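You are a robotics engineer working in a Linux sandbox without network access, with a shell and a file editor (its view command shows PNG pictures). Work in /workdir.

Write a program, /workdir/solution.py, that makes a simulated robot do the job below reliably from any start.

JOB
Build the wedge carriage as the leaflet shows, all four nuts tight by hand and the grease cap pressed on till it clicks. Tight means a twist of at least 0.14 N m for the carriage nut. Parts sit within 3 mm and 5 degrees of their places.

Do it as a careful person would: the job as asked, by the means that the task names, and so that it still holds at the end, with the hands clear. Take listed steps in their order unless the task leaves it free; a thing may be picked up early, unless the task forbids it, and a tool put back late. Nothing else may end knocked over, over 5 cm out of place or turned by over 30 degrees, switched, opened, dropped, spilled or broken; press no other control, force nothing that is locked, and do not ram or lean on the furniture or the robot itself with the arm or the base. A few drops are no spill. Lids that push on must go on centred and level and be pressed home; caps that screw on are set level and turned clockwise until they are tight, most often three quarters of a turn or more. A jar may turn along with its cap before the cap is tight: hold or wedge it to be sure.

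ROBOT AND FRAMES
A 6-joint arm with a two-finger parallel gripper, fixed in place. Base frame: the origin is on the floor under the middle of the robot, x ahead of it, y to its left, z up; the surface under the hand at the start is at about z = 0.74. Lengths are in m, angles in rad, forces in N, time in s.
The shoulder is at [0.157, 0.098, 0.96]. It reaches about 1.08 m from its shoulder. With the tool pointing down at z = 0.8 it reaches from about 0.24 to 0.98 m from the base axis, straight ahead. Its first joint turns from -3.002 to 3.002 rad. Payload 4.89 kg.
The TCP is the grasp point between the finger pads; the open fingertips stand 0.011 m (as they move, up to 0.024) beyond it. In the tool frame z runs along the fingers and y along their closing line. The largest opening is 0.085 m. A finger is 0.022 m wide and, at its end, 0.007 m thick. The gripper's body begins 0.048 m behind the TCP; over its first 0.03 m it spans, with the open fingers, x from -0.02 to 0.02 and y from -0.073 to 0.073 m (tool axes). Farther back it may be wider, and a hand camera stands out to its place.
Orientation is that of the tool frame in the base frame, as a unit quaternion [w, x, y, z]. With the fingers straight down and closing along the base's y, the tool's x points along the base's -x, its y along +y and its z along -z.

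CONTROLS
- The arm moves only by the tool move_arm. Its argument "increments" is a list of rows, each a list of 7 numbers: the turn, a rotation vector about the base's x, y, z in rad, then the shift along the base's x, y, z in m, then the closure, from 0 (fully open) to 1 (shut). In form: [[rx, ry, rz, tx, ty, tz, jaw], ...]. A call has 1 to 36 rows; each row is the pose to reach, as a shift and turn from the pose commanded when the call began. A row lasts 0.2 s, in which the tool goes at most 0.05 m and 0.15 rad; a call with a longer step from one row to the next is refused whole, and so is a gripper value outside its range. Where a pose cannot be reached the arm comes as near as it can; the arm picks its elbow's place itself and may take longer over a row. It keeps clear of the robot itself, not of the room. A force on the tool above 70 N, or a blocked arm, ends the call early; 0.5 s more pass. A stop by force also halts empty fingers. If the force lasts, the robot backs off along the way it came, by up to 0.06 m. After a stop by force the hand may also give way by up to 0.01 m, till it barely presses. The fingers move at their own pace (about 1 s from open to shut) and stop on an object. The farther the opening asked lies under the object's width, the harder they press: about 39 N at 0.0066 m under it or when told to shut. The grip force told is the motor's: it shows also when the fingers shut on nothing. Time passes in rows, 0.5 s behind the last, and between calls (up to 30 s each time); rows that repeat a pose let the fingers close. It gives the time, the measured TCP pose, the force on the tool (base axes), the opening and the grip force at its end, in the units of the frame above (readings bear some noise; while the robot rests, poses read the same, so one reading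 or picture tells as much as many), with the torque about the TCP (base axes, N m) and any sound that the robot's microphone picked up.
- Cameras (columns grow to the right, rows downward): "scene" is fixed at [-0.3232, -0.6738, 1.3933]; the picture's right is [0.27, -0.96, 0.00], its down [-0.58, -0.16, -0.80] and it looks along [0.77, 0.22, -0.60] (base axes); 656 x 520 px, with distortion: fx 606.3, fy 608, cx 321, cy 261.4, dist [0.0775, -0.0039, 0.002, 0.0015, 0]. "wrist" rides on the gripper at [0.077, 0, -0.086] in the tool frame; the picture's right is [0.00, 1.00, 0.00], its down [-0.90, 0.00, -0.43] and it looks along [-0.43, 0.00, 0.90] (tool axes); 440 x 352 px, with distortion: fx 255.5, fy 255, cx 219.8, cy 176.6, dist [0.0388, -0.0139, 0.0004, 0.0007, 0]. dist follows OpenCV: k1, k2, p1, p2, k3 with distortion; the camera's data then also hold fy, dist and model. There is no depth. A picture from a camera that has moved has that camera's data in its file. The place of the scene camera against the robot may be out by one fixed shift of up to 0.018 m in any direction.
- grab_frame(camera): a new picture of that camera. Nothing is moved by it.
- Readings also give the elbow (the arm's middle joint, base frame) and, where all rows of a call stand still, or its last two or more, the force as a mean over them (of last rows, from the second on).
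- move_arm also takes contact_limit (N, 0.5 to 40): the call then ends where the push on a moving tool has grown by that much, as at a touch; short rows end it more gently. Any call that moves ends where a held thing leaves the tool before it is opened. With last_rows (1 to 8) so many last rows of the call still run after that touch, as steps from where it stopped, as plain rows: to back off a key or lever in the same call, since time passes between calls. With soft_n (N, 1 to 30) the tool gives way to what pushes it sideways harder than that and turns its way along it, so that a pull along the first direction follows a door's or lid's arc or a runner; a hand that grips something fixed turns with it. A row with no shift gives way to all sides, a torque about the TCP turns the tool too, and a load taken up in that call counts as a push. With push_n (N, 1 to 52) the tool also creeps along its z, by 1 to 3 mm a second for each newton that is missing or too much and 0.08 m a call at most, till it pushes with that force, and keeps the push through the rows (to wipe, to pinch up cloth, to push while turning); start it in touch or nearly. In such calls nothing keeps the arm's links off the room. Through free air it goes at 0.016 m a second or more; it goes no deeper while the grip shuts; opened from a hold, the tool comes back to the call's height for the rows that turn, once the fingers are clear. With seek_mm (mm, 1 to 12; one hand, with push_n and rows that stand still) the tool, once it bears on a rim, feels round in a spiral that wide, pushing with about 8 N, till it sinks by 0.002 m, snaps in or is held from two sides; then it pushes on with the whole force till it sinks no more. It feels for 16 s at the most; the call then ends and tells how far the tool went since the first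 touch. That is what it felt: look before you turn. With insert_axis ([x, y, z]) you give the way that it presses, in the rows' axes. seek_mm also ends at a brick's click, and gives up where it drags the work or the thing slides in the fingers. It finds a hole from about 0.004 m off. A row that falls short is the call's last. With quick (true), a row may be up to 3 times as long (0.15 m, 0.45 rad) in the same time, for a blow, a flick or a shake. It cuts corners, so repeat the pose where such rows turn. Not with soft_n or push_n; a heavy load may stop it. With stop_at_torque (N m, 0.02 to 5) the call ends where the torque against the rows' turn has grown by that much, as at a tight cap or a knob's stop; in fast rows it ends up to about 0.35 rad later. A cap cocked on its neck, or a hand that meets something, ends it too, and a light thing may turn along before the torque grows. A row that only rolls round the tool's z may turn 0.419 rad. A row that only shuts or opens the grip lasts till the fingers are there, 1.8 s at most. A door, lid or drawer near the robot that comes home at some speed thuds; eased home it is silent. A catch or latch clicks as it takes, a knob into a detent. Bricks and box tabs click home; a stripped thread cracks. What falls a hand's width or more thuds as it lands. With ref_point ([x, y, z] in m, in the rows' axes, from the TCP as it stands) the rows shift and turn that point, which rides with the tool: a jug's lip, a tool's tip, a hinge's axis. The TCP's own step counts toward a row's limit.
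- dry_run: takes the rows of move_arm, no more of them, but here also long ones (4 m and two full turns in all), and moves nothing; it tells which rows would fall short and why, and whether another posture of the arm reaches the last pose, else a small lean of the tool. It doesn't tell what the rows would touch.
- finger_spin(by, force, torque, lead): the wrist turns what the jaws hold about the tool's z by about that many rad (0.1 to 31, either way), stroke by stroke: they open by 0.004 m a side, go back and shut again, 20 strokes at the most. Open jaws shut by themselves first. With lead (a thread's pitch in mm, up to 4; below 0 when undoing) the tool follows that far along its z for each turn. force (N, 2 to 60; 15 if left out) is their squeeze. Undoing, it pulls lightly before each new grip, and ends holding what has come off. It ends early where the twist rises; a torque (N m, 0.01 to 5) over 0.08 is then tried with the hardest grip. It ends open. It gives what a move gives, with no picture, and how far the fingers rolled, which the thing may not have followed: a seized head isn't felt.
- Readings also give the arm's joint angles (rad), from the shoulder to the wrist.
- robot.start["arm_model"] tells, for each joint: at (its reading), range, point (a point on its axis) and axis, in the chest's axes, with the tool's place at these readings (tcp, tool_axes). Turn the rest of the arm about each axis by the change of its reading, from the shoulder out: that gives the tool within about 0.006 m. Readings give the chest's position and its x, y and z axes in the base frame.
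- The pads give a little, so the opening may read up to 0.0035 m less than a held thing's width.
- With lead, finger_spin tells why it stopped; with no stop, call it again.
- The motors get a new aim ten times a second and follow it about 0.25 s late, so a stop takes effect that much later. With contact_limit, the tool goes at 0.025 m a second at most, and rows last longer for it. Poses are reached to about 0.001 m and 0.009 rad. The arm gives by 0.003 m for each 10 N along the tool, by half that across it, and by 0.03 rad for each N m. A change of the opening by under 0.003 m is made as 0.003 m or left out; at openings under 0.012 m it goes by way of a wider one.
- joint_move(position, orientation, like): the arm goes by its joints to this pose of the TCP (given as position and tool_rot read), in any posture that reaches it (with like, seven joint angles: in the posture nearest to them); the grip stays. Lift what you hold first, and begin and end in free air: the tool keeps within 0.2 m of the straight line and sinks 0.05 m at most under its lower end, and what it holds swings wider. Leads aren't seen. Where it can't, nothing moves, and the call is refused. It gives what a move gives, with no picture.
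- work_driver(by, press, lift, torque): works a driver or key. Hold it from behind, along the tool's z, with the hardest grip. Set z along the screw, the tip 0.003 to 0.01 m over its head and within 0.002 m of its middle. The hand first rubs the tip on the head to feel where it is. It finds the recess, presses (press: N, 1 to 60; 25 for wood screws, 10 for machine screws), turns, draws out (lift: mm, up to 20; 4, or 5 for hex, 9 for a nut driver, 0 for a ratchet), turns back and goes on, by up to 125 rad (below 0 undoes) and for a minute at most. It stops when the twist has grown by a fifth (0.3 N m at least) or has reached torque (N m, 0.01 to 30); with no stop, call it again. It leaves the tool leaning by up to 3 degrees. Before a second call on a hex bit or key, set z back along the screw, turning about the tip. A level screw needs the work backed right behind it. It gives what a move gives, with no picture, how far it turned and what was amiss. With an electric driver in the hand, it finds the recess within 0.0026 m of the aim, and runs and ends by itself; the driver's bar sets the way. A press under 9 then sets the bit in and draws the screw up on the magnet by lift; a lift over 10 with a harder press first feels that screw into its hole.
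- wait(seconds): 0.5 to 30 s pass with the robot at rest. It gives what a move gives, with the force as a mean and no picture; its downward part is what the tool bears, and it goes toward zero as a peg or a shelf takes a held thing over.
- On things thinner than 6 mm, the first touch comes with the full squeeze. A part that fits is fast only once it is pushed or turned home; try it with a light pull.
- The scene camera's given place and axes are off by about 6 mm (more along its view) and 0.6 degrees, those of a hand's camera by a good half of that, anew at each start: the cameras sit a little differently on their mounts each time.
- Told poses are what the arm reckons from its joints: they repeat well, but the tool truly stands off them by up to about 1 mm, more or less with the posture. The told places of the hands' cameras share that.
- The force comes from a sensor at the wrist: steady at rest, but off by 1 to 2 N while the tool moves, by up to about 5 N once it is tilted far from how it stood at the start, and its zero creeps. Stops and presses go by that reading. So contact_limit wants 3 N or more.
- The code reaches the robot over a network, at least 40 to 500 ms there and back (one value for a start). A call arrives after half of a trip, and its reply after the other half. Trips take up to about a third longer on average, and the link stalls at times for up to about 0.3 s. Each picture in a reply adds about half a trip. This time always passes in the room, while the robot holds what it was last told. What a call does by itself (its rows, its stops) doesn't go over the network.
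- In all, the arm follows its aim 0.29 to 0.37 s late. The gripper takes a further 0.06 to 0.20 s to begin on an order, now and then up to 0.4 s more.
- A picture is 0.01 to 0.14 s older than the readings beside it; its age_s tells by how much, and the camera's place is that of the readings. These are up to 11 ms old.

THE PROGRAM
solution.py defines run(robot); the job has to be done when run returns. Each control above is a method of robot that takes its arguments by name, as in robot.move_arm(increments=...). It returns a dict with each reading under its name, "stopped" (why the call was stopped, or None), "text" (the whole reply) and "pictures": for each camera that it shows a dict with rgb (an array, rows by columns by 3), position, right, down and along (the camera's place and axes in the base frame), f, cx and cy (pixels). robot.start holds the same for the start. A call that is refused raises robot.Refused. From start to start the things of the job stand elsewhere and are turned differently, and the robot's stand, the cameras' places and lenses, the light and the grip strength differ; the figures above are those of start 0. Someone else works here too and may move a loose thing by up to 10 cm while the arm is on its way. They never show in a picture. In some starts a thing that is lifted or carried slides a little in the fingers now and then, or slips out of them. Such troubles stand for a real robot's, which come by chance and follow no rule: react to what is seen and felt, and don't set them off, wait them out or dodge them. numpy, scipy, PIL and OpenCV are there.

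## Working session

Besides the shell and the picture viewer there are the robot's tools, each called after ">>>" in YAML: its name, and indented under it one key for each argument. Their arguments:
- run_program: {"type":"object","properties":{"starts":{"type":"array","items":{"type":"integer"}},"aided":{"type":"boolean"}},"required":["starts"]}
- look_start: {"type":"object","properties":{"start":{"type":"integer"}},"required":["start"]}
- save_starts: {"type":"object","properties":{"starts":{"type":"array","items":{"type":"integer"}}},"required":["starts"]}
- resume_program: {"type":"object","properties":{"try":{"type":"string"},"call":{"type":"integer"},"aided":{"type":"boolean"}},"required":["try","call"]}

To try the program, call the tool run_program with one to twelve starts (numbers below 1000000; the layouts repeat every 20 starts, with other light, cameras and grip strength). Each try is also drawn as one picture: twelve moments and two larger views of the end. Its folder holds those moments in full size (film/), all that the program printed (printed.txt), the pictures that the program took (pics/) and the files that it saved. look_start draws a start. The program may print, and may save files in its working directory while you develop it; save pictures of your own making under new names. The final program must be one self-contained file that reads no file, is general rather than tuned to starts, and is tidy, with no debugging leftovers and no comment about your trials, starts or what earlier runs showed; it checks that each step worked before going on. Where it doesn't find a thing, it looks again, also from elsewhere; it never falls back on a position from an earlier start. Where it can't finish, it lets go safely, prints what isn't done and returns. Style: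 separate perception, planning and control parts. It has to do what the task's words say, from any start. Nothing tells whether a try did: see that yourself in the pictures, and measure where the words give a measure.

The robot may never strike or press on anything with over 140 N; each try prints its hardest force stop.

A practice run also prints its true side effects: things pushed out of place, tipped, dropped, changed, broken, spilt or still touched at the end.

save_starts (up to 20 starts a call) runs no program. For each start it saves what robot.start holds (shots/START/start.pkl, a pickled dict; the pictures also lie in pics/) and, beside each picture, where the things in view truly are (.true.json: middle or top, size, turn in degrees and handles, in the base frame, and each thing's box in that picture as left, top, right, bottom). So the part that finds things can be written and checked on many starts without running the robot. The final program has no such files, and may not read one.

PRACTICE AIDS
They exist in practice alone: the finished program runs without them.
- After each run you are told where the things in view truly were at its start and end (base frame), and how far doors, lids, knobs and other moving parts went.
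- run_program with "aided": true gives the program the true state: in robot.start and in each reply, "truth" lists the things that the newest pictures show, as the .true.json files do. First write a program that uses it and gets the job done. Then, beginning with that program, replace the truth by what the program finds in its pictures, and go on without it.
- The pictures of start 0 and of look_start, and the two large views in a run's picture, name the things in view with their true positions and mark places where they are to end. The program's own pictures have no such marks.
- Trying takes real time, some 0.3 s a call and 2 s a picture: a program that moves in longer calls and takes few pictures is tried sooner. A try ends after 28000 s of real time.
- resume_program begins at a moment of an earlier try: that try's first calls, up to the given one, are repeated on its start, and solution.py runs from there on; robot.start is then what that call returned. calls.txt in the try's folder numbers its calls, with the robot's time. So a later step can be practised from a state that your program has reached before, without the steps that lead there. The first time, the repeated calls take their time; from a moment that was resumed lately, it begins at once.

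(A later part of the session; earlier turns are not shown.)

```bash
cd /workdir && cat src/a_parts.py
```

```text
"""Builds the wedge carriage: pads, dowels, shims, spacers, keepers, washers, nuts, bush, cap.

Sections: geometry, the parts, perception, planning, control, the job.
Lengths are in m and angles in rad. A pose is a 4 x 4 matrix; a part's frame has its origin in
the middle of its underside, z along its axis and x along its length.
"""
import contextlib
import copy
import functools
import itertools
from dataclasses import dataclass, replace

import cv2
import numpy as np
from scipy import ndimage
from scipy.spatial.transform import Rotation

MM = 0.001
DEG = np.pi / 180
UP = np.array([0.0, 0.0, 1.0])
SIDES = (-1, 1)


# ======================================================================================
# Geometry
# ======================================================================================

def turn(vector):
    return Rotation.from_rotvec(vector).as_matrix()


def turn_of(axes):
    return Rotation.from_matrix(axes).as_rotvec()


def unit(vector):
    return vector / (np.linalg.norm(vector) + 1e-12)


def turn_between(a, b):
    """The shortest turn, as a vector, from one direction to another."""
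    axis = np.cross(a, b)
    return unit(axis) * np.arctan2(np.linalg.norm(axis), a @ b)


def make_pose(place=(0, 0, 0), axes=None):
    pose = np.eye(4)
    pose[:3, 3] = place
    if axes is not None:
        pose[:3, :3] = axes
    return pose


def flat_pose(x, y, z, yaw=0.0):
    return make_pose((x, y, z), turn(yaw * UP))


def shifted(pose, by):
    return make_pose(pose[:3, 3] + by, pose[:3, :3])


def carry(pose, points):
    """Points given in a pose's frame, in the frame around it."""
    return np.asarray(points) @ pose[:3, :3].T + pose[:3, 3]


def inverse(pose):
    return make_pose(-pose[:3, 3] @ pose[:3, :3], pose[:3, :3].T)


def difference(pose, other):
    """The shift and the turn that lead from the other pose to this one."""
    return np.r_[(pose - other)[:3, 3], turn_of(pose[:3, :3] @ other[:3, :3].T)]


def heading(yaw):
    return np.array([np.cos(yaw), np.sin(yaw), 0.0])


def bearing(vector):
    return float(np.arctan2(vector[1], vector[0]))


def wrap(angle, period=2 * np.pi):
    return (angle + period / 2) % period - period / 2


def apart(a, b):
    """The distance of two points, seen from above."""
    return float(np.hypot(a[0] - b[0], a[1] - b[1]))


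def ring(radius, z, x=0.0, y=0.0, corners=32):
    angles = np.arange(corners) * 2 * np.pi / corners
    return np.c_[x + radius * np.cos(angles), y + radius * np.sin(angles), np.full(corners, z)]


def drum(radius, low, high, corners=32):
    return np.vstack([ring(radius, z, corners=corners) for z in (low, high)])


def block(length, width, low, high, x=0.0, y=0.0):
    return np.array([(x + i * length / 2, y + j * width / 2, z)
                     for z in (low, high) for i, j in ((-1, -1), (1, -1), (1, 1), (-1, 1))])


@dataclass
class Solid:
    """A box or a cylinder about the origin of its pose."""
    pose: np.ndarray
    half: np.ndarray
    round: bool = False

    def at(self, pose):
        return Solid(pose @ self.pose, self.half, self.round)

    @property
    def corners(self):
        x, y, z = self.half
        return carry(self.pose, drum(x, -z, z, 16) if self.round else block(2 * x, 2 * y, -z, z))

    def distances(self, points):
        """How far points are from it; below zero inside."""
        local = abs((np.asarray(points) - self.pose[:3, 3]) @ self.pose[:3, :3])
        if self.round:
            local[..., 0] = np.hypot(local[..., 0], local[..., 1])
            local[..., 1] = -1
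        beyond = local - self.half
        return np.linalg.norm(np.maximum(beyond, 0), axis=-1) + np.minimum(beyond.max(-1), 0)


class Obstacles:
    """Solids to keep clear of, and poses of the tool that have been tried in vain."""

    def __init__(self, solids, shunned=()):
        self.solids, self.shunned = solids, shunned
        self.low, self.high = (np.array([bound(solid.corners, 0) for solid in solids]) for bound in (np.min, np.max))

    def least(self, points, radii=0.0, above=-np.inf):
        """How near spheres come to the solids that reach above some height; 0.03 at the most."""
        low, high = (points.T - radii).min(1) - 0.03, (points.T + radii).max(1) + 0.03
        near = (self.low < high).all(1) & (self.high > low).all(1) & (self.high[:, 2] > above)
        return min([0.03] + [(self.solids[index].distances(points) - radii).min() for index in np.flatnonzero(near)])

    def gap(self, points, radii=0.0):
        """The same for the solids that reach up to the spheres."""
        return self.least(points, radii, (points[:, 2] - radii).min() - 0.5 * MM)

    def shuns(self, tool):
        return any(np.linalg.norm((tool - other)[:3, 3]) < 6 * MM and abs((tool * other)[:3, 1:3].sum(0)).min() > 0.97
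                   for other in self.shunned)

    def drop(self, points):
        """How far points can sink till they meet the solids; below zero if they are in them a little."""
        by = -8 * MM
        for _ in range(12):
            by += max(self.least(points - by * UP), 0)
        return by


def box(length, width, low, high, x=0.0, y=0.0):
    return Solid(make_pose((x, y, (low + high) / 2)), np.array([length, width, high - low]) / 2)


def post(radius, low, high, x=0.0, y=0.0):
    return Solid(make_pose((x, y, (low + high) / 2)), np.array([radius, radius, (high - low) / 2]), True)


# ======================================================================================
# The parts
# ======================================================================================

# A pixel's tone is (warmth, redness, lightness), all against the wood's. A cue tells which
# way the tone changes from beside a face onto it.
COLD, GOLD, RED = (-1.0, 0.0, 0.0), (1.0, 0.0, 0.0), (0.0, 1.0, 0.0)
LIGHT, DARK, ANY = (0.0, 0.0, 1.0), (0.0, 0.0, -0.6), (0.0, 0.0, 0.0)


@dataclass
class Face:
    """A convex piece whose outline shows in a picture."""
    corners: np.ndarray
    cue: tuple
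    mark: tuple = ()        # if it lies flat on another piece: the way that it faces


@dataclass(eq=False)
class Kind:
    """A kind of thing. Upright steel mirrors the wood in its sides, so only its top is a face."""
    name: str
    colour: str
    body: list
    faces: list
    period: float = 0.0     # the turn about z after which it looks the same; 0 if round
    width: float = 0.0      # across the fingers
    tips: tuple = ()        # how far over its underside the fingertips hold it, the best first
    holds: tuple = (0.0,)   # how far from its middle it can be held without swinging
    straddle: float = 0.0   # the opening with which the fingertips press on its top
    toppled: tuple = ()     # the tilts at which it can rest other than upright
    sides: list = None      # its faces when it rests so
    steady: float = 0.0     # the tilt from which it still settles upright

    def corners(self):
        return np.vstack([solid.corners for solid in self.body])

    @property
    def height(self):
        return self.corners[:, 2].max()

    @property
    def is_bar(self):
        return self.body[0].half[0] > 0.04

    @property
    def reversible(self):
        return np.pi not in self.toppled


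def holes(xs, y, z, radius, cue=DARK):
    return [Face(ring(radius, z, x, y), cue, (0, 0, 1 if z else -1)) for x in xs]


def end_faces(prism):
    return [Face(end, ANY, (0, 0, side)) for side, end in zip(SIDES, np.split(prism, 2))]


def with_ends(prism):
    """A prism's outline, and those of its two ends."""
    return [Face(prism, ANY), *end_faces(prism)]


def facets(prism):
    """The outlines of a prism's ends and sides, each by itself."""
    low, high = np.split(prism, 2)
    sides = [np.array([low[k - 1], low[k], high[k], high[k - 1]]) for k in range(len(low))]
    return end_faces(prism) + [Face(side, ANY, tuple(side[0] + side[1])) for side in sides]


HEAVY_HOLDS = tuple(np.array([0, -8, 8, -20, 20]) * MM)
LIGHT_HOLDS = HEAVY_HOLDS + (-36 * MM, 36 * MM)
BENCH_Z = 0.74
PLATE_TOP, STUD_TOP = 16 * MM, 59 * MM
STUD_X, STUD_Y, POCKET_X = 108 * MM, 48 * MM, 72 * MM
STUDS = [(i * STUD_X, j * STUD_Y) for i in (-1, 1) for j in (-1, 1)]
BORE, NIPPLE = (0.0, 100 * MM), (36 * MM, 100 * MM)
PLATE_LABEL = block(0.066, 0, 0, PLATE_TOP, 0, -0.075)
KEEPER_HOLES_Y = 8 * MM
BOARD_TOP, RACK_TOP = 14 * MM, 22 * MM
PEGS = [(-47.5 * MM, y * MM) for y in (-84, -28, 28, 84)]
RACKS = [(60.5 * MM, 0.0), (114.5 * MM, 0.0)]

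PLATE = Kind(
    "carriage plate", "blue",
    [box(0.25, 0.15, 0, PLATE_TOP), box(0.096, 0.08, 0, PLATE_TOP, 0, 0.085),
     post(6 * MM, 0, 28 * MM, *NIPPLE), *[post(5 * MM, 0, STUD_TOP, *at) for at in STUDS]],
    [Face(block(0.25, 0.15, 0, PLATE_TOP), COLD), Face(block(0.096, 0.08, 0, PLATE_TOP, 0, 0.085), COLD),
     *holes([BORE[0]], BORE[1], PLATE_TOP, 14.15 * MM), *holes([-STUD_X, STUD_X], 0, PLATE_TOP, 5.1 * MM)],
    period=2 * np.pi)
BOARD = Kind(
    "board", "wood",
    [box(0.275, 0.23, 0, BOARD_TOP), *[box(0.1, 0.007, 0, RACK_TOP, 0.0875, y) for y in (-0.024, 0.024)],
     *[post(0.005, 0, 0.03, *at) for at in PEGS], *[post(0.008, 0, RACK_TOP, *at) for at in PEGS]],
    [Face(block(0.275, 0.23, BOARD_TOP, BOARD_TOP), ANY)], period=2 * np.pi)
SLOPE = make_pose((0, 0, 0.005), turn((60 * DEG, 0, 0)))
LEAFLET = Kind(
    "leaflet", "grey",
    [box(0.43, 0.31, -0.06, 0.004, 0, 0.15).at(SLOPE), box(0.43, 0.12, 0, 0.2, 0, 0.18)],
    [Face(carry(SLOPE, block(0.42, 0.297, 0, 0, 0, 0.1485)), COLD)], period=2 * np.pi)

PAD = Kind(
    "wear pad", "white", [box(0.11, 0.03, 0, 12.5 * MM)],
    [Face(block(0.11, 0.03, 0, 12.3 * MM), LIGHT)],
    period=np.pi, width=0.03, tips=(6.5 * MM,), holds=LIGHT_HOLDS, steady=55 * DEG,
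    sides=with_ends(block(0.11, 0.03, 0, 12.3 * MM)))
DOWEL = Kind(
    "dowel pin", "grey", [post(5 * MM, 0, 28 * MM)],
    [Face(ring(4.7 * MM, 27.8 * MM), COLD)],
    width=0.01, tips=(13 * MM,), toppled=(90 * DEG,), sides=with_ends(drum(5 * MM, 0, 27.8 * MM)), steady=5 * DEG)
SHIM = Kind(
    "brass shim", "gold", [box(0.14, 0.026, 0, 1.5 * MM)],
    [Face(block(0.14, 0.026, 0.5 * MM, 1.5 * MM), ANY), *holes([-STUD_Y, 0, STUD_Y], 0, 1.5 * MM, 5.5 * MM, ANY)],
    period=np.pi, width=0.026, tips=(-3 * MM, 0.7 * MM), holds=LIGHT_HOLDS, straddle=0.025, steady=55 * DEG)
SPACER = Kind(
    "spacer bar", "grey", [box(0.14, 0.026, 0, 18 * MM)],
    [Face(block(0.14, 0.026, 17.8 * MM, 17.8 * MM), COLD), *holes([-STUD_Y, 0, STUD_Y], 0, 17.6 * MM, 5.35 * MM)],
    period=np.pi, width=0.026, tips=(7.5 * MM,), holds=HEAVY_HOLDS, steady=45 * DEG,
    sides=[*with_ends(block(0.14, 0.026, 0, 17.8 * MM)), *holes([-STUD_Y, 0, STUD_Y], 0, 17.6 * MM, 5.35 * MM),
           *holes([-STUD_Y, 0, STUD_Y], 0, 0, 5.35 * MM)])
KEEPER = Kind(
    "keeper bar", "red", [box(0.14, 0.042, 0, 0.01)],
    [Face(block(0.14, 0.042, 0, 0.01), RED), *holes([-STUD_Y, STUD_Y], KEEPER_HOLES_Y, 9.8 * MM, 5.5 * MM)],
    period=2 * np.pi, width=0.042, tips=(2 * MM,), holds=HEAVY_HOLDS, steady=55 * DEG)
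WASHER = Kind(
    "washer", "grey", [post(12.5 * MM, 0, 4 * MM)],
    [Face(drum(12.4 * MM, 0.5 * MM, 4 * MM), COLD)],
    width=0.025, tips=(-2 * MM, 0.7 * MM), straddle=0.015, steady=55 * DEG,
    sides=[Face(drum(12.4 * MM, 0, 4 * MM), ANY), *holes([0], 0, 4 * MM, 5.4 * MM), *holes([0], 0, 0, 5.4 * MM)])
NUT = Kind(
    "nut", "grey", [post(9.3 * MM, 0, 0.01)],
    [Face(ring(9.85 * MM, 0.01, corners=6), COLD), *holes([0], 0, 0.01, 5.25 * MM)],
    period=np.pi / 3, width=0.017, tips=(2.5 * MM,), toppled=(90 * DEG,), steady=40 * DEG,
    sides=facets(drum(9.8 * MM, 0, 0.01, 6)) + holes([0], 0, 0.01, 5.25 * MM, ANY) + holes([0], 0, 0, 5.25 * MM, ANY))
BUSH = Kind(
    "flanged bush", "gold", [post(18 * MM, 15 * MM, 23 * MM), post(14 * MM, 0, 15 * MM)],
    [Face(ring(17.8 * MM, 22.7 * MM), ANY), *holes([0], 0, 22.7 * MM, 10.1 * MM)],
    width=0.036, tips=(13 * MM,), straddle=0.021, toppled=(75 * DEG, np.pi), steady=25 * DEG,
    sides=[Face(drum(17.8 * MM, 15.5 * MM, 22.5 * MM), ANY), Face(drum(13.8 * MM, 0.5 * MM, 15 * MM), ANY),
           *holes([0], 0, 22.7 * MM, 10.1 * MM), *holes([0], 0, 0, 10.1 * MM), *holes([0], 0, 0, 13.6 * MM, ANY)])
CAP = Kind(
    "grease cap", "gold", [post(6.5 * MM, 0, 13 * MM)],
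    [Face(drum(6.5 * MM, 0, 12.7 * MM), GOLD)],
    width=0.013, tips=(4 * MM,), toppled=(90 * DEG, np.pi), steady=20 * DEG)


@dataclass(eq=False)
class Thing:
    kind: Kind
    pose: np.ndarray
    worth: float = 1.0      # how much it looks like its kind

    @property
    def middle(self):
        return carry(self.pose, (0, 0, self.kind.height / 2))

    @property
    def tilt(self):
        return float(np.arccos(np.clip(self.pose[2, 2], -1, 1)))

    @property
    def upright(self):
        return self.tilt < 3 * DEG

    @property
    def solids(self):
        return [solid.at(self.pose) for solid in self.kind.body]

    @property
    def corners(self):
        return carry(self.pose, self.kind.corners)

    def at(self, pose):
        return Thing(self.kind, pose @ self.pose, self.worth)

    def flipped(self):
        return Thing(self.kind, self.pose @ make_pose(self.kind.height * UP, turn((0, np.pi, 0))), self.worth)

    @property
    def skin(self):
        """Points on it, close enough to each other to tell what it would touch."""
        corners = self.corners
        if not self.kind.is_bar:
            return corners[::2]
        lines = [corners[[i, j]] for i, j in ((0, 1), (3, 2), (4, 5), (7, 6))]
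        return np.vstack([np.linspace(*line, 21) for line in lines + [(lines[0] + lines[1]) / 2]])

    @property
    def faces(self):
        """What shows of it as it lies. Light falls into a level hole."""
        faces = self.kind.faces if self.upright or not self.kind.sides else self.kind.sides
        return [replace(face, cue=ANY) if face.cue == DARK and abs(self.pose[2, 2]) < 0.5 else face for face in faces]


def resting(kind, tilt):
    """A part's pose when it rests with this tilt on the level z = 0, its middle over the origin."""
    axes = turn((0, tilt, 0)) @ turn(UP * (30 * DEG if tilt and kind is NUT else 0))
    corners = (kind.sides[0].corners if tilt and kind is NUT else kind.corners) @ axes.T
    return make_pose((-axes[0, 2] * kind.height / 2, 0, -corners[:, 2].min()), axes)


@dataclass(eq=False)
class Slot:
    """A part's place on the plate. Heights are those of the part's underside over the bench."""
    kind: Kind
    pose: np.ndarray
    mouth: float            # the height at which it begins to go in or on
    short: float = 0.0      # the last bit, which it is dropped, pressed or screwed

    @property
    def seat(self):
        return self.pose[2, 3]


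SLOTS = [
    *[Slot(PAD, flat_pose(side * POCKET_X, 0, 11 * MM, np.pi / 2), PLATE_TOP) for side in SIDES],
    *[Slot(DOWEL, flat_pose(side * STUD_X, 0, 3.6 * MM), PLATE_TOP, 4.5 * MM) for side in SIDES],
    *[Slot(SHIM, flat_pose(side * STUD_X, 0, PLATE_TOP, np.pi / 2), STUD_TOP, 12 * MM) for side in SIDES],
    *[Slot(SPACER, flat_pose(side * STUD_X, 0, 17.5 * MM, np.pi / 2), STUD_TOP) for side in SIDES],
    *[Slot(KEEPER, flat_pose(side * (STUD_X - KEEPER_HOLES_Y), 0, 35.5 * MM, -side * np.pi / 2), STUD_TOP)
      for side in SIDES],
    *[Slot(WASHER, flat_pose(*at, 45.5 * MM), STUD_TOP, 4 * MM) for at in STUDS],
    *[Slot(NUT, flat_pose(*at, 50.2 * MM), STUD_TOP, 8 * MM) for at in STUDS],
    Slot(BUSH, flat_pose(*BORE, 0.5 * MM), PLATE_TOP, 9.2 * MM),
    Slot(CAP, flat_pose(*NIPPLE, 19.4 * MM), 28 * MM, 1.8 * MM)]
PUSH_FITS = (DOWEL, BUSH, CAP)
THIN = (SHIM, WASHER)
```

```bash
cd /workdir && cat src/d_plan.py src/e_arm.py
```

```text
# ======================================================================================
# Planning
# ======================================================================================

ARM_AXIS = np.array([0.06, 0.0, 0.96])
ARM_LENGTH, WRIST_ASIDE, WRIST_OUT, WRIST_BACK = 0.817, 0.1335, 0.1, 0.242
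ROLL_LIMIT, SWING_LIMIT = 2.97, -1.89
FULL_OPENING, FINGER_HALF = 0.085, 0.011
RELEASE = 0.01          # by how much the fingers open to let go
LEAST_ROOM = 1.2 * MM
SKIM_PITCH = 0.4        # a flat shim is taken with the pads' corners
TRAVEL_Z = BENCH_Z + STUD_TOP + 13 * MM
POINTING_DOWN = np.diag([-1.0, 1.0, -1.0])


def tool_axes(yaw, lean=(0, 0, 0)):
    """The tool pointing down, its camera behind it as seen along the yaw, and then leant."""
    return turn(lean) @ turn(yaw * UP) @ POINTING_DOWN


def pitched(yaw, pitch):
    """The tool with its fingers tipped forward about their closing line."""
    return tool_axes(yaw, -pitch * heading(yaw + np.pi / 2))


def closing_along(line, pitch):
    """The tool's axes as near to pointing down as this closing line allows, and then tipped about it."""
    down = unit(line[2] * line - UP)
    return turn(-pitch * line) @ np.c_[np.cross(line, down), line, down]


def outward(place):
    return bearing(np.asarray(place)[:3] - ARM_AXIS)


def leans_at(place, sizes):
    """No lean, and then those that bring the wrist nearer to the arm's axis or farther from the robot's body."""
    return [np.zeros(3)] + [size * heading(outward(place) - way * DEG) for size in sizes for way in (90, 180, 135)]


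def polar(distance, direction, z):
    return np.r_[(ARM_AXIS + distance * heading(direction))[:2], z]


# ---- what the arm can reach, and what it would touch ----------------------------------

@dataclass
class Posture:
    spare: float            # the length that the arm has left
    swing: float            # its first joint
    roll: float             # its last joint
    joints: np.ndarray      # points within the wrist's joints and the forearm


def posture(tool):
    wrist = tool[:3, 3] - WRIST_BACK * tool[:3, 2] - ARM_AXIS
    swing = bearing(wrist) - np.arcsin(min(1.0, WRIST_ASIDE / np.hypot(*wrist[:2])))
    aside = heading(swing + np.pi / 2)
    out = unit(np.cross(tool[:3, 2], aside))
    bend = wrist - WRIST_OUT * out
    forearm = bend - WRIST_ASIDE * aside
    return Posture(ARM_LENGTH - np.linalg.norm(forearm), swing, np.arctan2(out @ tool[:3, 1], -out @ tool[:3, 0]),
                   ARM_AXIS + np.array([wrist, bend, forearm, 0.85 * forearm, 0.7 * forearm]))


def reachable(tool):
    """Whether the arm is long enough, its joints turn far enough and it keeps off its own body."""
    arm = posture(tool)
    wrist, _, forearm = arm.joints[:3]
    folded = min(apart(wrist, ARM_AXIS) - 0.6 * max(ARM_AXIS[2] - forearm[2], 0), apart(tool[:3, 3], ARM_AXIS)) < 0.29
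    return arm.spare > 0.012 and abs(arm.roll) < ROLL_LIMIT and arm.swing > SWING_LIMIT and not folded


@functools.lru_cache(maxsize=None)
def hand_spheres(opening):
    """Rows of (x, y, z, radius) in the tool's frame: the fingers' skin, links, body and camera."""
    tip, half = finger_reach(opening), opening / 2
    skin = [(x * MM, side * (half + share * np.interp(back, (0, 16, 40), (7, 15, 18)) * MM), tip - back * MM, 0)
            for back in (0, 4, 9, 16, 24, 32, 40) for x in (-11, -5.5, 0, 5.5, 11)
            for share in (0, 0.5, 1) for side in SIDES if back == 0 or share == 1 or abs(x) == 11]
    links = [(0, side * y, z, 0.02) for side in SIDES
             for y, z in ((half + 0.004, tip - 0.052), (half / 2 + 0.03, -0.048), (0.053, -0.064), (0.015, -0.066))]
    body = [(0, 0, -0.1, 0.04), (0, 0, -0.145, 0.045), (0, 0, -0.19, 0.05), (0.082, 0, -0.098, 0.028),
            (0.05, 0, -0.11, 0.025)]
    return np.array(skin + links + body)


def room(obstacles, tool, opening, held=None):
    """How near the arm, and what it holds, come to obstacles; below zero if it can't get there."""
    if not reachable(tool) or obstacles.shuns(tool):
        return -1.0
    spheres = hand_spheres(round(opening, 4))
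    skin, rest = spheres[spheres[:, 3] == 0], spheres[spheres[:, 3] > 0]
    gaps = [obstacles.gap(carry(tool, skin[:, :3])),
            obstacles.gap(np.vstack([carry(tool, rest[:, :3]), posture(tool).joints]), np.r_[rest[:, 3], [0.062] * 5])]
    return min(gaps + ([obstacles.gap(held.at(tool).skin)] if held else []))


# ---- ways through the air -------------------------------------------------------------

def lean_and_yaw(tool):
    """The inverse of tool_axes, with the yaw counted on as the last joint has it."""
    lean, arm = turn_between(-UP, tool[:3, 2]), posture(tool)
    return lean, arm.swing - arm.roll + wrap(bearing(-turn(-lean) @ tool[:3, 0]) - arm.swing + arm.roll)


def path(start, end, stride=0.045):
    """Poses from one to the other: round the arm's axis, and never through the last joint's stop."""
    def numbers(tool):
        lean, yaw = lean_and_yaw(tool)
        return np.r_[apart(tool[:3, 3], ARM_AXIS), outward(tool[:3, 3]), tool[2, 3], lean, yaw]

    first, change = numbers(start), numbers(end) - numbers(start)
    length = np.linalg.norm(change[:3] * (1, max(first[0], first[0] + change[0]), 1))
    turning = np.linalg.norm(change[3:6]) + abs(change[6])
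    count = int(max(length / stride, turning / 0.14)) + 1
    steps = (first + change * (k + 1) / count for k in range(count))
    return [make_pose(polar(*n[:3]), tool_axes(n[6], n[3:6])) for n in steps]


def lowest(tool, opening, held=None):
    """The height down to which the fingers and what they hold reach."""
    points = np.vstack([hand_spheres(round(opening, 4))[:, :3]] + ([held.corners] if held else []))
    return carry(tool, points)[:, 2].min()


def raised(tool, opening, held=None, level=TRAVEL_Z):
    """The same pose, high enough for the fingers and what they hold to be over this level."""
    return shifted(tool, UP * max(0.0, level - lowest(tool, opening, held)))


def route(start, goal, opening, obstacles, held=None):
    """Up, across and down: the lowest and straightest way that is clear."""
    def drawn_in(tool, by):
        distance = apart(tool[:3, 3], ARM_AXIS)
        return make_pose(polar(max(distance - by, min(distance, 0.45)), outward(tool[:3, 3]), tool[2, 3]), tool[:3, :3])

    ways = []
    for lift, pull in ((0, 0), (0, 0.06), (0.06, 0.06), (0.03, 0.15), (0.12, 0.15), (0.22, 0.3)):
        over_start, over_goal = (raised(tool, opening, held, TRAVEL_Z + lift) for tool in (start, goal))
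        stops = [over_start, drawn_in(over_start, pull), drawn_in(over_goal, pull), over_goal]
        across = [pose for leg in zip(stops, stops[1:]) for pose in path(*leg, 0.028 if held else 0.045)]
        clearance = min(room(obstacles, pose, opening, held) for pose in across)
        ways.append((clearance, path(start, over_start, 0.03) + across + path(over_goal, goal, 0.03)))
        if clearance > 0.01:
            break
    return max(ways, key=lambda way: way[0])[1]


# ---- where to look from ---------------------------------------------------------------

def view_of(target, turned, distance, obstacles):
    """A pose that shows a point from about this side and distance, or None."""
    for back, lean, extra in itertools.product((0, 0.04), leans_at(target, (0.2, 0.4, 0.6)), (0, 0.4, -0.4)):
        axes = tool_axes(outward(target) + turned + extra, lean)
        tool = make_pose(target - (distance + back) * axes[:, 2], axes)
        if room(obstacles, tool, FULL_OPENING) > 0.012:
            return tool
    return None


def views_of(target, turns, distance, obstacles):
    views = (view_of(target, turned, distance, obstacles) for turned in turns)
    return [view for view in views if view is not None]


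def sweep(distance, direction, spread, z, turned):
    """Poses along an arc round the arm's axis."""
    count = int(2 * abs(spread) * distance / 0.12) + 2
    return [make_pose(polar(distance, angle, z), tool_axes(angle + turned))
            for angle in direction + np.linspace(-spread, spread, count)]


def search_places(layout, first):
    """Places all over the bench, ever farther from the first."""
    points = [point for point in layout.bench.places(8).reshape(-1, 3)
              if layout.bench.inland(point) > 0.03 and 0.35 < apart(point, ARM_AXIS) < 0.95]
    return spread_out([first, *sorted(points, key=lambda point: apart(point, first))], 0.16, 24)


def spread_out(points, distance, most):
    """The first of these points that aren't close to an earlier one."""
    chosen, points = [], np.reshape(points, (-1, 3))
    while len(points) and len(chosen) < most:
        chosen.append(points[0])
        points = points[np.linalg.norm((points - points[0])[:, :2], axis=1) > distance]
    return chosen


def calibration_views(plate):
    """Views of the plate that differ in height, turn and lean."""
    middle = carry(plate.pose, (0, 0.02, PLATE_TOP))
    views = []
    for height, turned, pitch, roll, aside in (
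            (0.17, -1.4, 0, 0, 0), (0.09, -1.4, 0, 0, 0.06), (0.09, 0, 0, 0, -0.06), (0.15, 0, 0, 0.5, 0),
            (0.15, 0, 0.45, 0, 0), (0.15, 0, 0, -0.5, 0), (0.15, 0, -0.3, 0, 0), (0.17, 0, 0, 0, 0),
            (0.09, 0, 0, 0, 0.06), (0.09, 1.4, 0, 0, -0.06), (0.17, 1.4, 0, 0, 0), (0.17, 2.6, 0, 0, 0)):
        yaw = outward(middle) + turned
        left = heading(yaw + np.pi / 2)
        axes = tool_axes(yaw, roll * heading(yaw) - pitch * left)
        views.append(make_pose(middle - height * axes[:, 2] + aside * left, axes))
    return views


# ---- taking a part squarely, and putting it in ----------------------------------------

@dataclass
class Grasp:
    tool: np.ndarray
    width: float
    opening: float          # on the way in
    merit: float
    skims: bool = False     # the fingertips are to touch what the part lies on

    def before(self, height):
        """The tool's pose this much higher on its way in, which is as steep as the pads allow."""
        line = self.tool[:3, 1]
        return shifted(self.tool, height * (UP - line[2] * line) / (1 - line[2] ** 2))


def grasp_of(point, axes, width, obstacles, aside=0.0, depth=0.0):
    """The grasp that has a point of the part at this place on the pads, or None if there is no room."""
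    tool = make_pose(point - axes @ (aside, 0, finger_reach(width) - depth), axes)
    if room(obstacles, tool, width) < LEAST_ROOM:
        return None
    gap, play = max((min(room(obstacles, tool, width + 2 * play), play, 6 * MM), play)
                    for play in (7 * MM, 4 * MM, 2.5 * MM))
    grasp = Grasp(tool, width, width + 2 * play, gap - 0.5 * MM * abs(posture(tool).roll))
    gaps = [gap] + [room(obstacles, grasp.before(height), grasp.opening) for height in (0.008, 0.02)]
    return grasp if min(gaps) > LEAST_ROOM else None


def square_grasp(thing, slot, layout):
    """The best grasp of an upright part that lets it be put in its slot, or None."""
    kind, obstacles = thing.kind, layout.round_about(thing)
    step = np.pi if kind.is_bar else np.pi / 3 if kind is NUT else np.pi / 12
    for tips in kind.tips if thing.upright else ():
        skims = kind in THIN and tips > 0
        pitches = (SKIM_PITCH, -SKIM_PITCH) if skims and kind.is_bar else (0.0,)
        grasps = []
        for yaw, along, pitch in itertools.product(np.arange(0, 2 * np.pi - 1e-6, step), kind.holds, pitches):
            axes = thing.pose[:3, :3] @ pitched(yaw, pitch)
            point = carry(thing.pose, (along, 0, tips))
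            grasp = grasp_of(point, axes, kind.width, obstacles, FINGER_HALF * np.sign(pitch))
            if grasp:
                grasps.append(replace(grasp, merit=grasp.merit - 0.3 * abs(along), skims=skims))
        for grasp in sorted(grasps, key=lambda grasp: -grasp.merit):
            if fitting(slot, thing.at(inverse(grasp.tool)), layout) is not None:
                return grasp
    return None


def squared(pose):
    """A bar's pose in the hand once the pads have lined it up."""
    across = np.array([0.0, np.sign(pose[1, 1]), 0.0])
    along = unit(pose[:3, 0] * (1, 0, 1))
    return make_pose(pose[:3, 3], np.c_[along, across, np.cross(along, across)])


def roomiest(tools, opening, short, layout):
    obstacles = Obstacles(layout.solids())
    rated = [(min(room(obstacles, shifted(tool, short * UP), opening), 8 * MM) - MM * abs(posture(tool).roll), tool)
             for tool in tools]
    merit, tool = max(rated, key=lambda item: item[0])
    return tool if merit > -0.005 else None


def fitting(slot, held, layout):
    """The tool's pose that has the held part on its seat, or None."""
    step = slot.kind.period if slot.kind.is_bar else np.pi / 2
    across = 0.0 if slot.kind.is_bar else bearing(inverse(held.pose)[:, 0])
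    tools = [layout.plate.pose @ slot.pose @ flat_pose(0, 0, 0, yaw - across) @ inverse(held.pose)
             for yaw in np.arange(0, 2 * np.pi - 1e-6, step)]
    return roomiest(tools, slot.kind.width + 8 * MM, slot.short, layout)


def lies_in(thing, slot, layout):
    """Whether a part is in its slot, so that it needs a press at the most."""
    seat = layout.plate.pose @ slot.pose
    skew = wrap(bearing(thing.pose[:, 0]) - bearing(seat[:, 0]), np.pi) * slot.kind.is_bar
    proud = thing.pose[2, 3] - seat[2, 3] - slot.short * (slot.kind in PUSH_FITS)
    return thing.upright and apart(thing.pose[:, 3], seat[:, 3]) < 2.5 * MM and abs(skew) < 3 * DEG and proud < 2 * MM


def on_stud(thing, layout):
    return thing.middle[2] < layout.plate.pose[2, 3] + STUD_TOP + thing.kind.height / 2 and any(
        apart(thing.middle, carry(layout.plate.pose, (*stud, 0))) < 3 * MM for stud in STUDS)


def pressing(slot, layout):
    """The tool's pose that has the fingertips on the seated part, or None."""
    kind, seat = slot.kind, layout.plate.pose @ slot.pose
    place = carry(seat, (0, 0, kind.height + finger_reach(kind.straddle)))
    tools = [make_pose(place, tool_axes(bearing(seat[:, 0]) + k * np.pi / 2)) for k in range(4)]
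    return roomiest(tools, kind.straddle, MM, layout)


# ---- putting right a part that lies badly ---------------------------------------------

LEANS = np.array([(pitch, roll, 0) for pitch in range(-60, 61, 5) for roll in range(-55, 56, 5)
                  if np.hypot(pitch, roll) <= 60]) * DEG
UPS = Rotation.from_rotvec(LEANS).apply(-UP)    # the ways in which the hand can lean: up, in its frame


@dataclass
class Tipping:
    """How the hand leans to set a part down."""
    merit: float
    up: np.ndarray          # in the tool's frame
    height: float           # of the TCP over the bench
    slack: float            # by how much lower the hand could go


@functools.lru_cache(maxsize=None)
def hand_heights(width):
    """For each lean, how high over the bench the TCP has to stay while the fingers let go."""
    spheres = np.vstack([hand_spheres(opening) for opening in (width, width + RELEASE)])
    margins = spheres[:, 3] + np.where(spheres[:, 3] > 0, 9 * MM, 0.8 * MM)
    return (margins - UPS @ spheres[:, :3].T).max(1)


def tipping(held, width, upside_down=False):
    """The lean that leaves the held part upright; failing that, one that is upside down on its side."""
    kind = held.kind
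    touching, least = -(UPS @ held.corners.T).min(1), hand_heights(round(width, 4))
    fall = np.maximum(least - touching, 0)
    rise = UPS @ held.pose[:3, 2]
    tilt = np.arccos(np.clip(abs(rise) if kind.reversible else rise, -1, 1))
    harmless = 0.0 if kind in PUSH_FITS else np.where((tilt < 15 * DEG) | (kind is not SPACER), 6 * MM, 0.0)
    gain = np.select([fall > harmless, tilt <= kind.steady, upside_down & (rise > -0.3)], [-1, 1, 0.5])
    merit = gain - 0.002 * np.minimum(tilt / kind.steady, 2) - 0.002 * np.linalg.norm(LEANS, axis=1) - 0.3 * fall
    best = merit.argmax()
    return Tipping(merit[best], UPS[best], (touching + fall)[best], np.clip(touching - least, 0, 4 * MM)[best])


def outlying(places):
    """How far places lie outside the area in which the arm works with ease."""
    offsets = (places - ARM_AXIS)[..., :2]
    distance = np.linalg.norm(offsets, axis=-1)
    return np.maximum(np.max([distance - 0.81, 0.42 - distance, 0.02 - offsets[..., 0]], 0), 0)


def free_spots(layout, part, near):
    """Bare places for a part on the bench within easy reach, the handiest first."""
    view, radius = layout.bench, 0.07 if part.kind.is_bar else 0.02
    points = view.places(3)
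    wood = view.mean("wood", view.footprint([ring(radius + 0.015, 0)], 0) == 0)[::3, ::3]
    points = points[(wood > 0.75) & (outlying(points) == 0)] * (1, 1, 0) + BENCH_Z * UP
    free = np.min([solid.distances(points + 5 * MM * UP) for solid in layout.solids(part)[1:]], 0)
    order = np.argsort(0.08 * np.linalg.norm(points - near, axis=1) - np.minimum(free, radius + 0.05))
    return spread_out(points[order[(free[order] > 0.02) & (free[order] < 0.2)]], 0.04, 8)


def setting_down(held, width, lean, spots, obstacles):
    """The pose toward which the tool sinks, with this lean, to leave the held part at a free spot; or None."""
    leaning = turn(turn_between(POINTING_DOWN @ lean.up, UP)) @ POINTING_DOWN
    for spot in spots:
        rated = []
        for yaw in outward(spot) + np.arange(-150, 151, 30) * DEG:
            axes = turn(yaw * UP) @ leaning
            tool = make_pose(spot - np.r_[(axes @ held.middle)[:2], -lean.height], axes)
            gap = min(room(obstacles, shifted(tool, 0.6 * MM * UP), opening, held)
                      for opening in (width, width + RELEASE))
            rated.append((min(gap, 0.02) - MM * abs(posture(tool).roll), gap, tool))
        _, gap, tool = max(rated, key=lambda item: item[0])
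        if gap > 0.008:
            return shifted(tool, -lean.slack * UP)
    return None


def pinches(thing):
    """(point, line, width, merit) for the ways in which the fingers can close on a part."""
    kind, (along, across, axis) = thing.kind, thing.pose[:3, :3].T
    if kind.is_bar:
        upper = unit(across * across[2]) * (kind.width / 2 - 5 * MM)
        ways = [(thing.middle + hold * along + extra, line, width, -0.1 * abs(hold)) for hold in kind.holds
                for line, width, extra in ((across, kind.width, 0), (axis, kind.height, upper))]
    else:
        level = across if abs(axis[2]) > 0.998 or kind is NUT else unit(np.cross(axis, UP))
        heights = {DOWEL: (14 * MM, 9 * MM, 19 * MM), BUSH: (19 * MM,)}.get(kind, (kind.height / 2,))
        upper = unit(UP - axis[2] * axis) * max(kind.width / 2 - 8 * MM, 0)
        ways = [(thing.middle + upper, axis, kind.height, -MM)]
        for step, height in itertools.product(range(12), heights):
            skew = abs(wrap(step * 15 * DEG, 60 * DEG)) * (kind is NUT)
            width = kind.width * np.cos(30 * DEG - skew) / np.cos(30 * DEG)
            ways.append((carry(thing.pose, (0, 0, height)), turn(step * 15 * DEG * axis) @ level, width, -MM * skew))
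    return [(point, side * line, width, merit - 0.004 * abs(line[2]))
            for point, line, width, merit in ways for side in SIDES if abs(line[2]) < 0.75]


def regrasp(thing, layout):
    """(grasp, pose for setting down) that leave a part upright and handy, or else closer to that; or None."""
    obstacles, itself = layout.round_about(thing), Obstacles(thing.solids)
    asides = (0,) if thing.kind.is_bar else (0, -4 * MM, 4 * MM, -7.5 * MM, 7.5 * MM)
    options = []
    for (point, line, width, merit), pitch in itertools.product(pinches(thing), np.arange(-60, 61, 10) * DEG):
        axes = closing_along(line, pitch)
        for aside, depth in itertools.product(asides, (MM, 3 * MM, 5 * MM, 9 * MM)) if axes[2, 2] < -0.49 else ():
            tool = make_pose(point - axes @ (aside, 0, finger_reach(width) - depth), axes)
            held = thing.at(inverse(tool))
            lean = tipping(held, width, thing.pose[2, 2] < -0.5)
            grip = min(depth, FINGER_HALF - abs(aside), 5 * MM) - 0.002 * abs(pitch)
            options.append((lean.merit + merit + grip, (point, axes, width, obstacles, aside, depth), held, lean))

    best, spots = None, free_spots(layout, thing, thing.middle)
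    for promise, hold, held, lean in sorted(options, key=lambda option: -option[0]):
        if promise < -0.5 or best and promise + 6 * MM < best[0]:
            break
        grasp = grasp_of(*hold)
        if grasp and (not best or promise + grasp.merit > best[0]) and room(itself, grasp.tool, grasp.opening) > MM:
            landing = setting_down(held, grasp.width, lean, spots, obstacles)
            if landing is not None:
                best = promise + grasp.merit, grasp, landing
    return best and best[1:]


def fingertip_poses(thing):
    """Poses in which the shut fingers stand on a part's top, the most central and upright first."""
    itself, tip = Obstacles(thing.solids), finger_reach(0)
    face = hand_spheres(0.0)[hand_spheres(0.0)[:, 2] == tip, :3]
    offsets = (0, 0), (7, 0), (-7, 0), (7, 3), (-7, 3), (7, -3), (-7, -3)
    yaws = bearing(thing.pose[:, 0]) + np.arange(0, 360, 15) * DEG
    for lean, (x, y), yaw in itertools.product(leans_at(thing.middle, (0.4,)), offsets, yaws):
        axes = tool_axes(yaw, lean)
        points = face @ axes.T
        touching = points[points[:, 2] < points[:, 2].min() + 0.5 * MM].mean(0)
        if not (x and lean.any()):
            tool = make_pose(thing.middle + 0.02 * UP - touching - axes @ (x * MM, y * MM, 0), axes)
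            yield shifted(tool, -itself.drop(carry(tool, face)) * UP)


def dragging(thing, layout):
    """(start, end) for drawing a part by its top to where it lies freest and within reach; or None."""
    obstacles, skin = layout.round_about(thing), thing.skin + 2 * MM * UP

    def handiness(shift):
        return min(obstacles.gap(skin + shift), 0.02) - outlying(thing.middle + shift)

    shifts = []
    least, inland = min(obstacles.gap(skin) - MM, 2 * MM), min(layout.bench.inland(thing.middle), 0.05)
    for yaw in bearing(thing.pose[:, 0]) + np.arange(0, 360, 15) * DEG:
        for shift in np.arange(0.006, 0.13, 0.006)[:, None] * heading(yaw):
            if obstacles.gap(skin + shift) < least or layout.bench.inland(thing.middle + shift) < inland:
                break
            shifts.append((handiness(shift) - 0.05 * np.linalg.norm(shift), shift))
    starts = [start for start in fingertip_poses(thing)
              if min(room(obstacles, shifted(start, height * UP), 0.0) for height in (0, 0.008, 0.02)) > LEAST_ROOM]
    for merit, shift in sorted(shifts, key=lambda item: -item[0])[:40]:
        for start in starts[:40] if merit > handiness(0) + MM else ():
            way = (shifted(start, share * shift) for share in np.linspace(1, 0.1, 10))
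            if all(room(obstacles, tool, 0.0) > LEAST_ROOM for tool in way):
                return start, shifted(start, shift)
    return None


# ======================================================================================
# Control
# ======================================================================================

STIFFNESS = 2600        # N/m, along the tool
TOLD_MOUNT = make_pose((0.077, 0, -0.0855), Rotation.from_matrix(
    np.array([[0, 1, 0], [-0.9026, 0, -0.4304], [-0.4304, 0, 0.9026]]).T).as_matrix())


class Setback(Exception):
    """A step didn't work."""


class Slip(Setback):
    def __init__(self, part):
        super().__init__(f"the {part.kind.name} has slipped out of the fingers")
        self.part = part


class Short(Setback):
    """The arm can't get to a pose."""


class Missing(Setback):
    """A part isn't anywhere to be seen."""


class Arm:
    """The robot's controls, in terms of poses."""

    def __init__(self, robot):
        self.robot = robot
        self.reading = robot.start
        self.opening = self.width
        self.mount = TOLD_MOUNT
        self.aim = self.pose
        self.held = None        # the part between the fingers, in the tool's frame

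    @property
    def pose(self):
        w, x, y, z = self.reading["tool_rot"]
        return make_pose(self.reading["position"], Rotation.from_quat([x, y, z, w]).as_matrix())

    @property
    def width(self):
        return self.reading["width"]

    @property
    def force(self):
        return np.array(self.reading["contact_force"])

    def follow(self, poses, **options):
        """Goes through poses; tells why it was stopped, if it was."""
        closure = float(np.clip(1 - self.opening / FULL_OPENING, 0, 1))
        for first in range(0, len(poses), 36):
            some, start = poses[first:first + 36], self.aim
            rows = [[*turn_of(pose[:3, :3] @ start[:3, :3].T).tolist(), *(pose - start)[:3, 3].tolist(), closure]
                    for pose in some]
            self.reading = self.robot.move_arm(increments=rows, **options)
            self._track(start, some)
            note("     move", len(rows), options, self.reading["stopped"], "F", self.force, "w", self.width, "off", np.round(difference(self.pose, some[-1]) * 1000, 1), extra_text(self.reading))  #dev
            self._check_grip()
            if "out of reach" in self.reading["text"]:
                raise Short("the arm can't get there")
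            if self.reading["stopped"]:
                break
        return self.reading["stopped"]

    def _check_grip(self):
        """The opening tells whether the part is still there, unless it is too thin for that."""
        gone = self.width < self.opening + 1.5 * MM if self.opening else "left the tool" in self.reading["text"]
        if self.held and gone:
            part, self.held = self.held.at(self.pose), None
            raise Slip(part)

    def _track(self, start, poses):
        """Keeps up with the pose that the robot counts the next move from."""
        self.aim = poses[-1]
        if self.reading["stopped"]:
            self.aim = min(poses, key=lambda pose: np.linalg.norm((pose - self.pose)[:3, 3])).copy()
            self.aim[2, 3] = self.pose[2, 3]
        error = difference(self.pose, self.aim)
        if any(words in self.reading["text"] for words in ("is now the measured one", "out of reach")):
            self.aim = self.pose
        elif np.linalg.norm(error[:3]) > 2.5 * MM or np.linalg.norm(error[3:]) > 0.03:
            self.aim = shifted(self.pose, -UP * self.force[2] / STIFFNESS * (self.force[2] > 3))
        elif np.linalg.norm(self.force) < 8 and np.linalg.norm((start - self.aim)[:3, 3]) > 0.02:
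            self.aim = nudged(self.aim, 0.3 * error)

    def go(self, pose, stride=0.045, **options):
        return self.follow(path(self.aim, pose, stride), **options)

    def feel(self, pose, force=5, stride=2 * MM):
        """Moves slowly till it is there or touches something; tells whether it touched."""
        return self.go(pose, stride, contact_limit=force) is not None

    def is_at(self, pose):
        return np.linalg.norm((self.pose - pose)[:3, 3]) < 2.5 * MM

    def rise(self, by):
        self.go(shifted(self.aim, by * UP), 0.01)

    def push(self, force, **options):
        self.follow([self.aim] * (2 if options else 15), push_n=force, **options)
        self.aim = shifted(self.pose, -UP * self.force[2] / STIFFNESS)

    def grip(self, opening):
        self.opening = opening
        self.follow([self.aim])

    def spin(self, way, torque, lead):
        """Screws what is between the fingers on (1) or off (-1); tells whether it got tight."""
        self.reading = self.robot.finger_spin(by=31 * way, torque=torque, lead=lead * way)
        self.aim, self.opening, self.held = self.pose, self.width, None
        note("     spin", self.reading["stopped"], self.reading["fingers rolled"], "w", self.width, "z", self.pose[2, 3], extra_text(self.reading))  #dev
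        return "twist at the wrist rose" in self.reading["text"]

    def look(self):
        shot = self.robot.grab_frame(camera="wrist")["pictures"]["wrist"]
        camera = Rotation.from_matrix(np.c_[shot["right"], shot["down"], shot["along"]]).as_matrix()
        tool = make_pose(self.reading["position"], camera @ TOLD_MOUNT[:3, :3].T)
        keep(shot, tool, self.mount, self.width)  #dev
        return Picture(shot, tool, self.mount, self.width)
```

```bash
cd /workdir && cat tmp/p3.py; cat tmp/ph.py; cat tmp/s1.py; cat tmp/ed.py; cat src/z_dev.py; nproc; free -g
```

```text
from s1 import *
for n,at in ((6,(.05,-.53,.745)),(15,(.034,-.697,.745)),(15,(.08,-.64,.745)),(9,(.05,-.53,.74))):
    P,l,st=scene('runs/028_start337',n)
    print(n,brief(Sight(P,np.array(at),*((0.055,0.0007) if n!=9 else (0.22,0.0012))).find(NUT,l,[])))
"""phantom census: finds in stored picture triples that aren't the part that was looked at"""
from s1 import *
import re
from multiprocessing import Pool
def cases(globs):
    out=[]
    for d in sorted(sum([glob.glob('runs/'+a) for a in globs],[])):
        slot=None; seen=set()
        for line in open(d+'/notes.txt'):
            if 'SLOT' in line: slot=int(line.split('SLOT')[1].split()[0])
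            m=re.match(r'\[(\d+)s p(\d+)\]\s+search (.*?) (0\.\d+) (.*)',line)
            if not m or slot is None: continue
            n,dist=int(m[2]),float(m[4])
            if n in seen or not all(os.path.exists(f'{d}/kept/{i}.state') for i in range(n-3,n)): continue
            seen.add(n)
            real=[np.array(eval(a)) for w,a in re.findall(r'(\d\.\d+)@\d+(\([^)]*\))',m[5].split('TRUE')[0]) if float(w)>0.66][:1]
            real+=[np.array(eval(a)) for a in re.findall(r'(\([^)]*\))@',m[5].split('TRUE')[-1])] if 'TRUE' in m[5] else []
            out.append((d,n,slot,m[3],dist,real))
    return out
def one(a):
    (d,n,slot,name,dist,real),kind=a; kind=KINDS[kind]
    P,l,st=scene(d,n)
    ends=[p.tool[:3,3]+dist*p.tool[:3,2] for p in P]; place=np.median(ends,0)
    if max(apart(e,place) for e in ends)>0.05: return []
    half,cell=(0.22,0.0012) if dist>0.1 else (0.11,0.0007)
    R=KINDS[name].width/2+0.012 if not KINDS[name].is_bar else 0.08
    return [(round(t.worth,2),d[5:8]+d[-3:],n,dist,np.round(t.middle,3).tolist(),round(t.tilt/DEG)) for t in Sight(P,place,half,cell).find(kind,l,[]) if t.worth>0.48 and all(apart(t.middle,r)>R for r in real)]
if __name__=='__main__':
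    kind=sys.argv[1]; lo,hi=int(sys.argv[2]),int(sys.argv[3]); every=int(sys.argv[4])
    C=[c for c in cases(sys.argv[5:]) if lo<=c[2]<=hi and c[4]<0.1 and c[5]][::every]
    R=sorted(sum(Pool(2).map(one,[(c,kind) for c in C],1),[]),reverse=True)
    print(len(C),'cases',len(R),'finds'); [print(r) for r in R[:14]]
import sys; sys.path.insert(0,'/workdir')
from k import *
def scene(d,n):
    """pictures n-3..n-1 and the layout as it was"""
    st=pickle.load(open(f'{d}/kept/{n-1}.state','rb'))
    st['bench']=pickle.load(open(sorted(glob.glob(d+'/state*.pkl'))[0],'rb'))['bench']
    return [kept(d,i) for i in range(n-3,n)],thaw(st,Layout()),st
if __name__=='__main__':
  ims=[]
  for d,n in [(a.split(':')[0],int(a.split(':')[1])) for a in sys.argv[1:]]:
    P,l,st=scene(glob.glob('runs/'+d)[0],n)
    for p in P[:2]:
        ims+= [show(p,[],0.7,False), cv2.resize(cv2.cvtColor(np.uint8(255*strangeness(p,l.things())*p.free),cv2.COLOR_GRAY2BGR),None,fx=0.7,fy=0.7)]
  cv2.imwrite('tmp/a.png',tile(ims,4))
def sub(f,a,b,n=1):
    s=open(f).read(); assert s.count(a)>=1,(f,a)
    if n==1: assert s.count(a)==1,(f,a,s.count(a))
    open(f,'w').write(s.replace(a,b))
def cut(f,a,b,new):
    """replaces from a up to (not including) b"""
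    s=open(f).read(); assert s.count(a)==1,(f,a,s.count(a)); i=s.index(a); j=s.index(b,i+1) if b else len(s)
    open(f,'w').write(s[:i]+new+s[j:])
A,B,C,D,E_,F,Z=['/workdir/src/'+n+'.py' for n in 'a_parts b_see c_find d_plan e_arm f_job z_dev'.split()]


# ---- dev only
import pickle, os, glob, time, traceback
np.set_printoptions(precision=4, suppress=True, linewidth=200)
cv2.setNumThreads(1)
DEV = dict(pics=0, job=None, t0=time.time())
KINDS = {k.name: k for k in (PLATE, BOARD, LEAFLET, PAD, DOWEL, SHIM, SPACER, KEEPER, WASHER, NUT, BUSH, CAP)}
RESUME = os.environ.get("RESUME") or (open("/workdir/resume.txt").read().strip() if os.path.exists("/workdir/resume.txt") else "")


def note(*items):
    job = DEV["job"]
    if job is None:
        print(*items)
        return
    with open("notes.txt", "a") as f:
        print(f"[{job.arm.reading['time']:.0f}s p{DEV['pics']}]", *items, file=f)


def brief(F):
    return ' '.join(f"{t.worth:.2f}@{t.tilt/DEG:.0f}({t.middle[0]:.4f},{t.middle[1]:.4f},{t.middle[2]:.4f})" for t in F[:4])


def truth_of(kind, place, half):
    seen = {}
    for truth in DEV.get("truths", [])[-3:]:
        for t in (truth.get('things', []) if isinstance(truth, dict) else truth or []):
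            at = t["centre"]
            if kind.name in t["name"] and apart(at, place) < 1.3 * half:
                seen[tuple(np.round(at, 3))] = f"({at[0]:.4f},{at[1]:.4f},{at[2]:.4f})@{t['tilt']}"
    return "TRUE " + " ".join(seen.values()) if DEV.get("truths") else ""


def describe(thing, grasp, landing):
    held = thing.at(inverse(grasp.tool))
    return (f"w{grasp.width * 1000:.0f} open{grasp.opening * 1000:.0f} lean{np.arccos(-grasp.tool[2, 2]) / DEG:.0f} roll{np.arcsin(grasp.tool[2, 1]) / DEG:.0f} mid{np.round(held.middle * 1000)} "
            f"-> lean{np.arccos(-landing[2, 2]) / DEG:.0f} roll{np.arcsin(landing[2, 1]) / DEG:.0f} tilt{held.at(landing).tilt / DEG:.0f} low{(held.at(landing).corners[:, 2].min() - BENCH_Z) * 1000:.1f} at{np.round(landing[:2, 3], 3)}")


def extra_text(reading):
    skip = ('time', 'position', 'tool_rot', 'contact_force', 'moment', 'width', 'finger_force', 'joint', 'elbow', 'chest', 'truth', 'mean force', 'stopped', 'stops so far', 'fingers rolled', 'strokes')
    return [l for l in reading['text'].split('\n') if l and not l.startswith(skip)] or ''


def keep(shot, tool, mount, width):
    os.makedirs("kept", exist_ok=True)
    pickle.dump((shot, tool, mount, width), open(f"kept/{DEV['pics']}.pkl", "wb"))
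    job = DEV["job"]
    if job and job.layout.bench:
        state = freeze(job)
        del state["bench"]
        state["truth"] = DEV.get("truths", [None])[-1]
        pickle.dump(state, open(f"kept/{DEV['pics']}.state", "wb"))
    DEV["pics"] += 1


def freeze(job):
    l, a = job.layout, job.arm
    pack = lambda t: t and (t.kind.name, t.pose, t.worth)
    return dict(time=a.reading["time"], mount=a.mount, aim=a.aim, opening=a.opening, fixed=[pack(t) for t in (l.plate, l.board, l.leaflet)],
                loose=[pack(t) for t in l.loose], filled=[SLOTS.index(s) for s in l.filled], bench=l.bench.__dict__)


def thaw(state, l):
    unpack = lambda t: t and Thing(KINDS[t[0]], t[1], t[2])
    l.plate, l.board, l.leaflet = map(unpack, state["fixed"])
    l.loose, l.filled = list(map(unpack, state["loose"])), (SLOTS[:state["filled"]] if isinstance(state["filled"], int) else [SLOTS[i] for i in state["filled"]])
    l.bench = TopView.__new__(TopView)
    l.bench.__dict__ = state["bench"]
    return l


def checkpoint(job):
    n = SLOTS.index(job.layout.empty()[0])
    note(f"SLOT {n} {SLOTS[n].kind.name} real {time.time() - DEV['t0']:.0f} cpu {time.process_time():.0f}")
    pickle.dump(freeze(job), open(f"state{n}.pkl", "wb"))


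def restore(job):
    DEV["job"] = job
    robot = job.arm.robot
    if "truth" in robot.start:
        class Spy:
            def __getattr__(self, name):
                return getattr(robot, name)

            def grab_frame(self, **kw):
                reply = robot.grab_frame(**kw)
                DEV.setdefault("truths", []).append(reply.get("truth"))
                return reply
        job.arm.robot = Spy()
    if job.arm.robot.start["time"] > 1:
        states = [pickle.load(open(f, "rb")) for f in glob.glob(f"/workdir/{RESUME}/state*.pkl")]
        state = min(states, key=lambda s: abs(s["time"] - job.arm.robot.start["time"]))
        thaw(state, job.layout)
        job.arm.mount, job.arm.aim, job.arm.opening = state["mount"], state["aim"], state["opening"]
2
               total        used        free      shared  buff/cache   available
Mem:               3           0           3           0           0           3
Swap:              0           0           0
```

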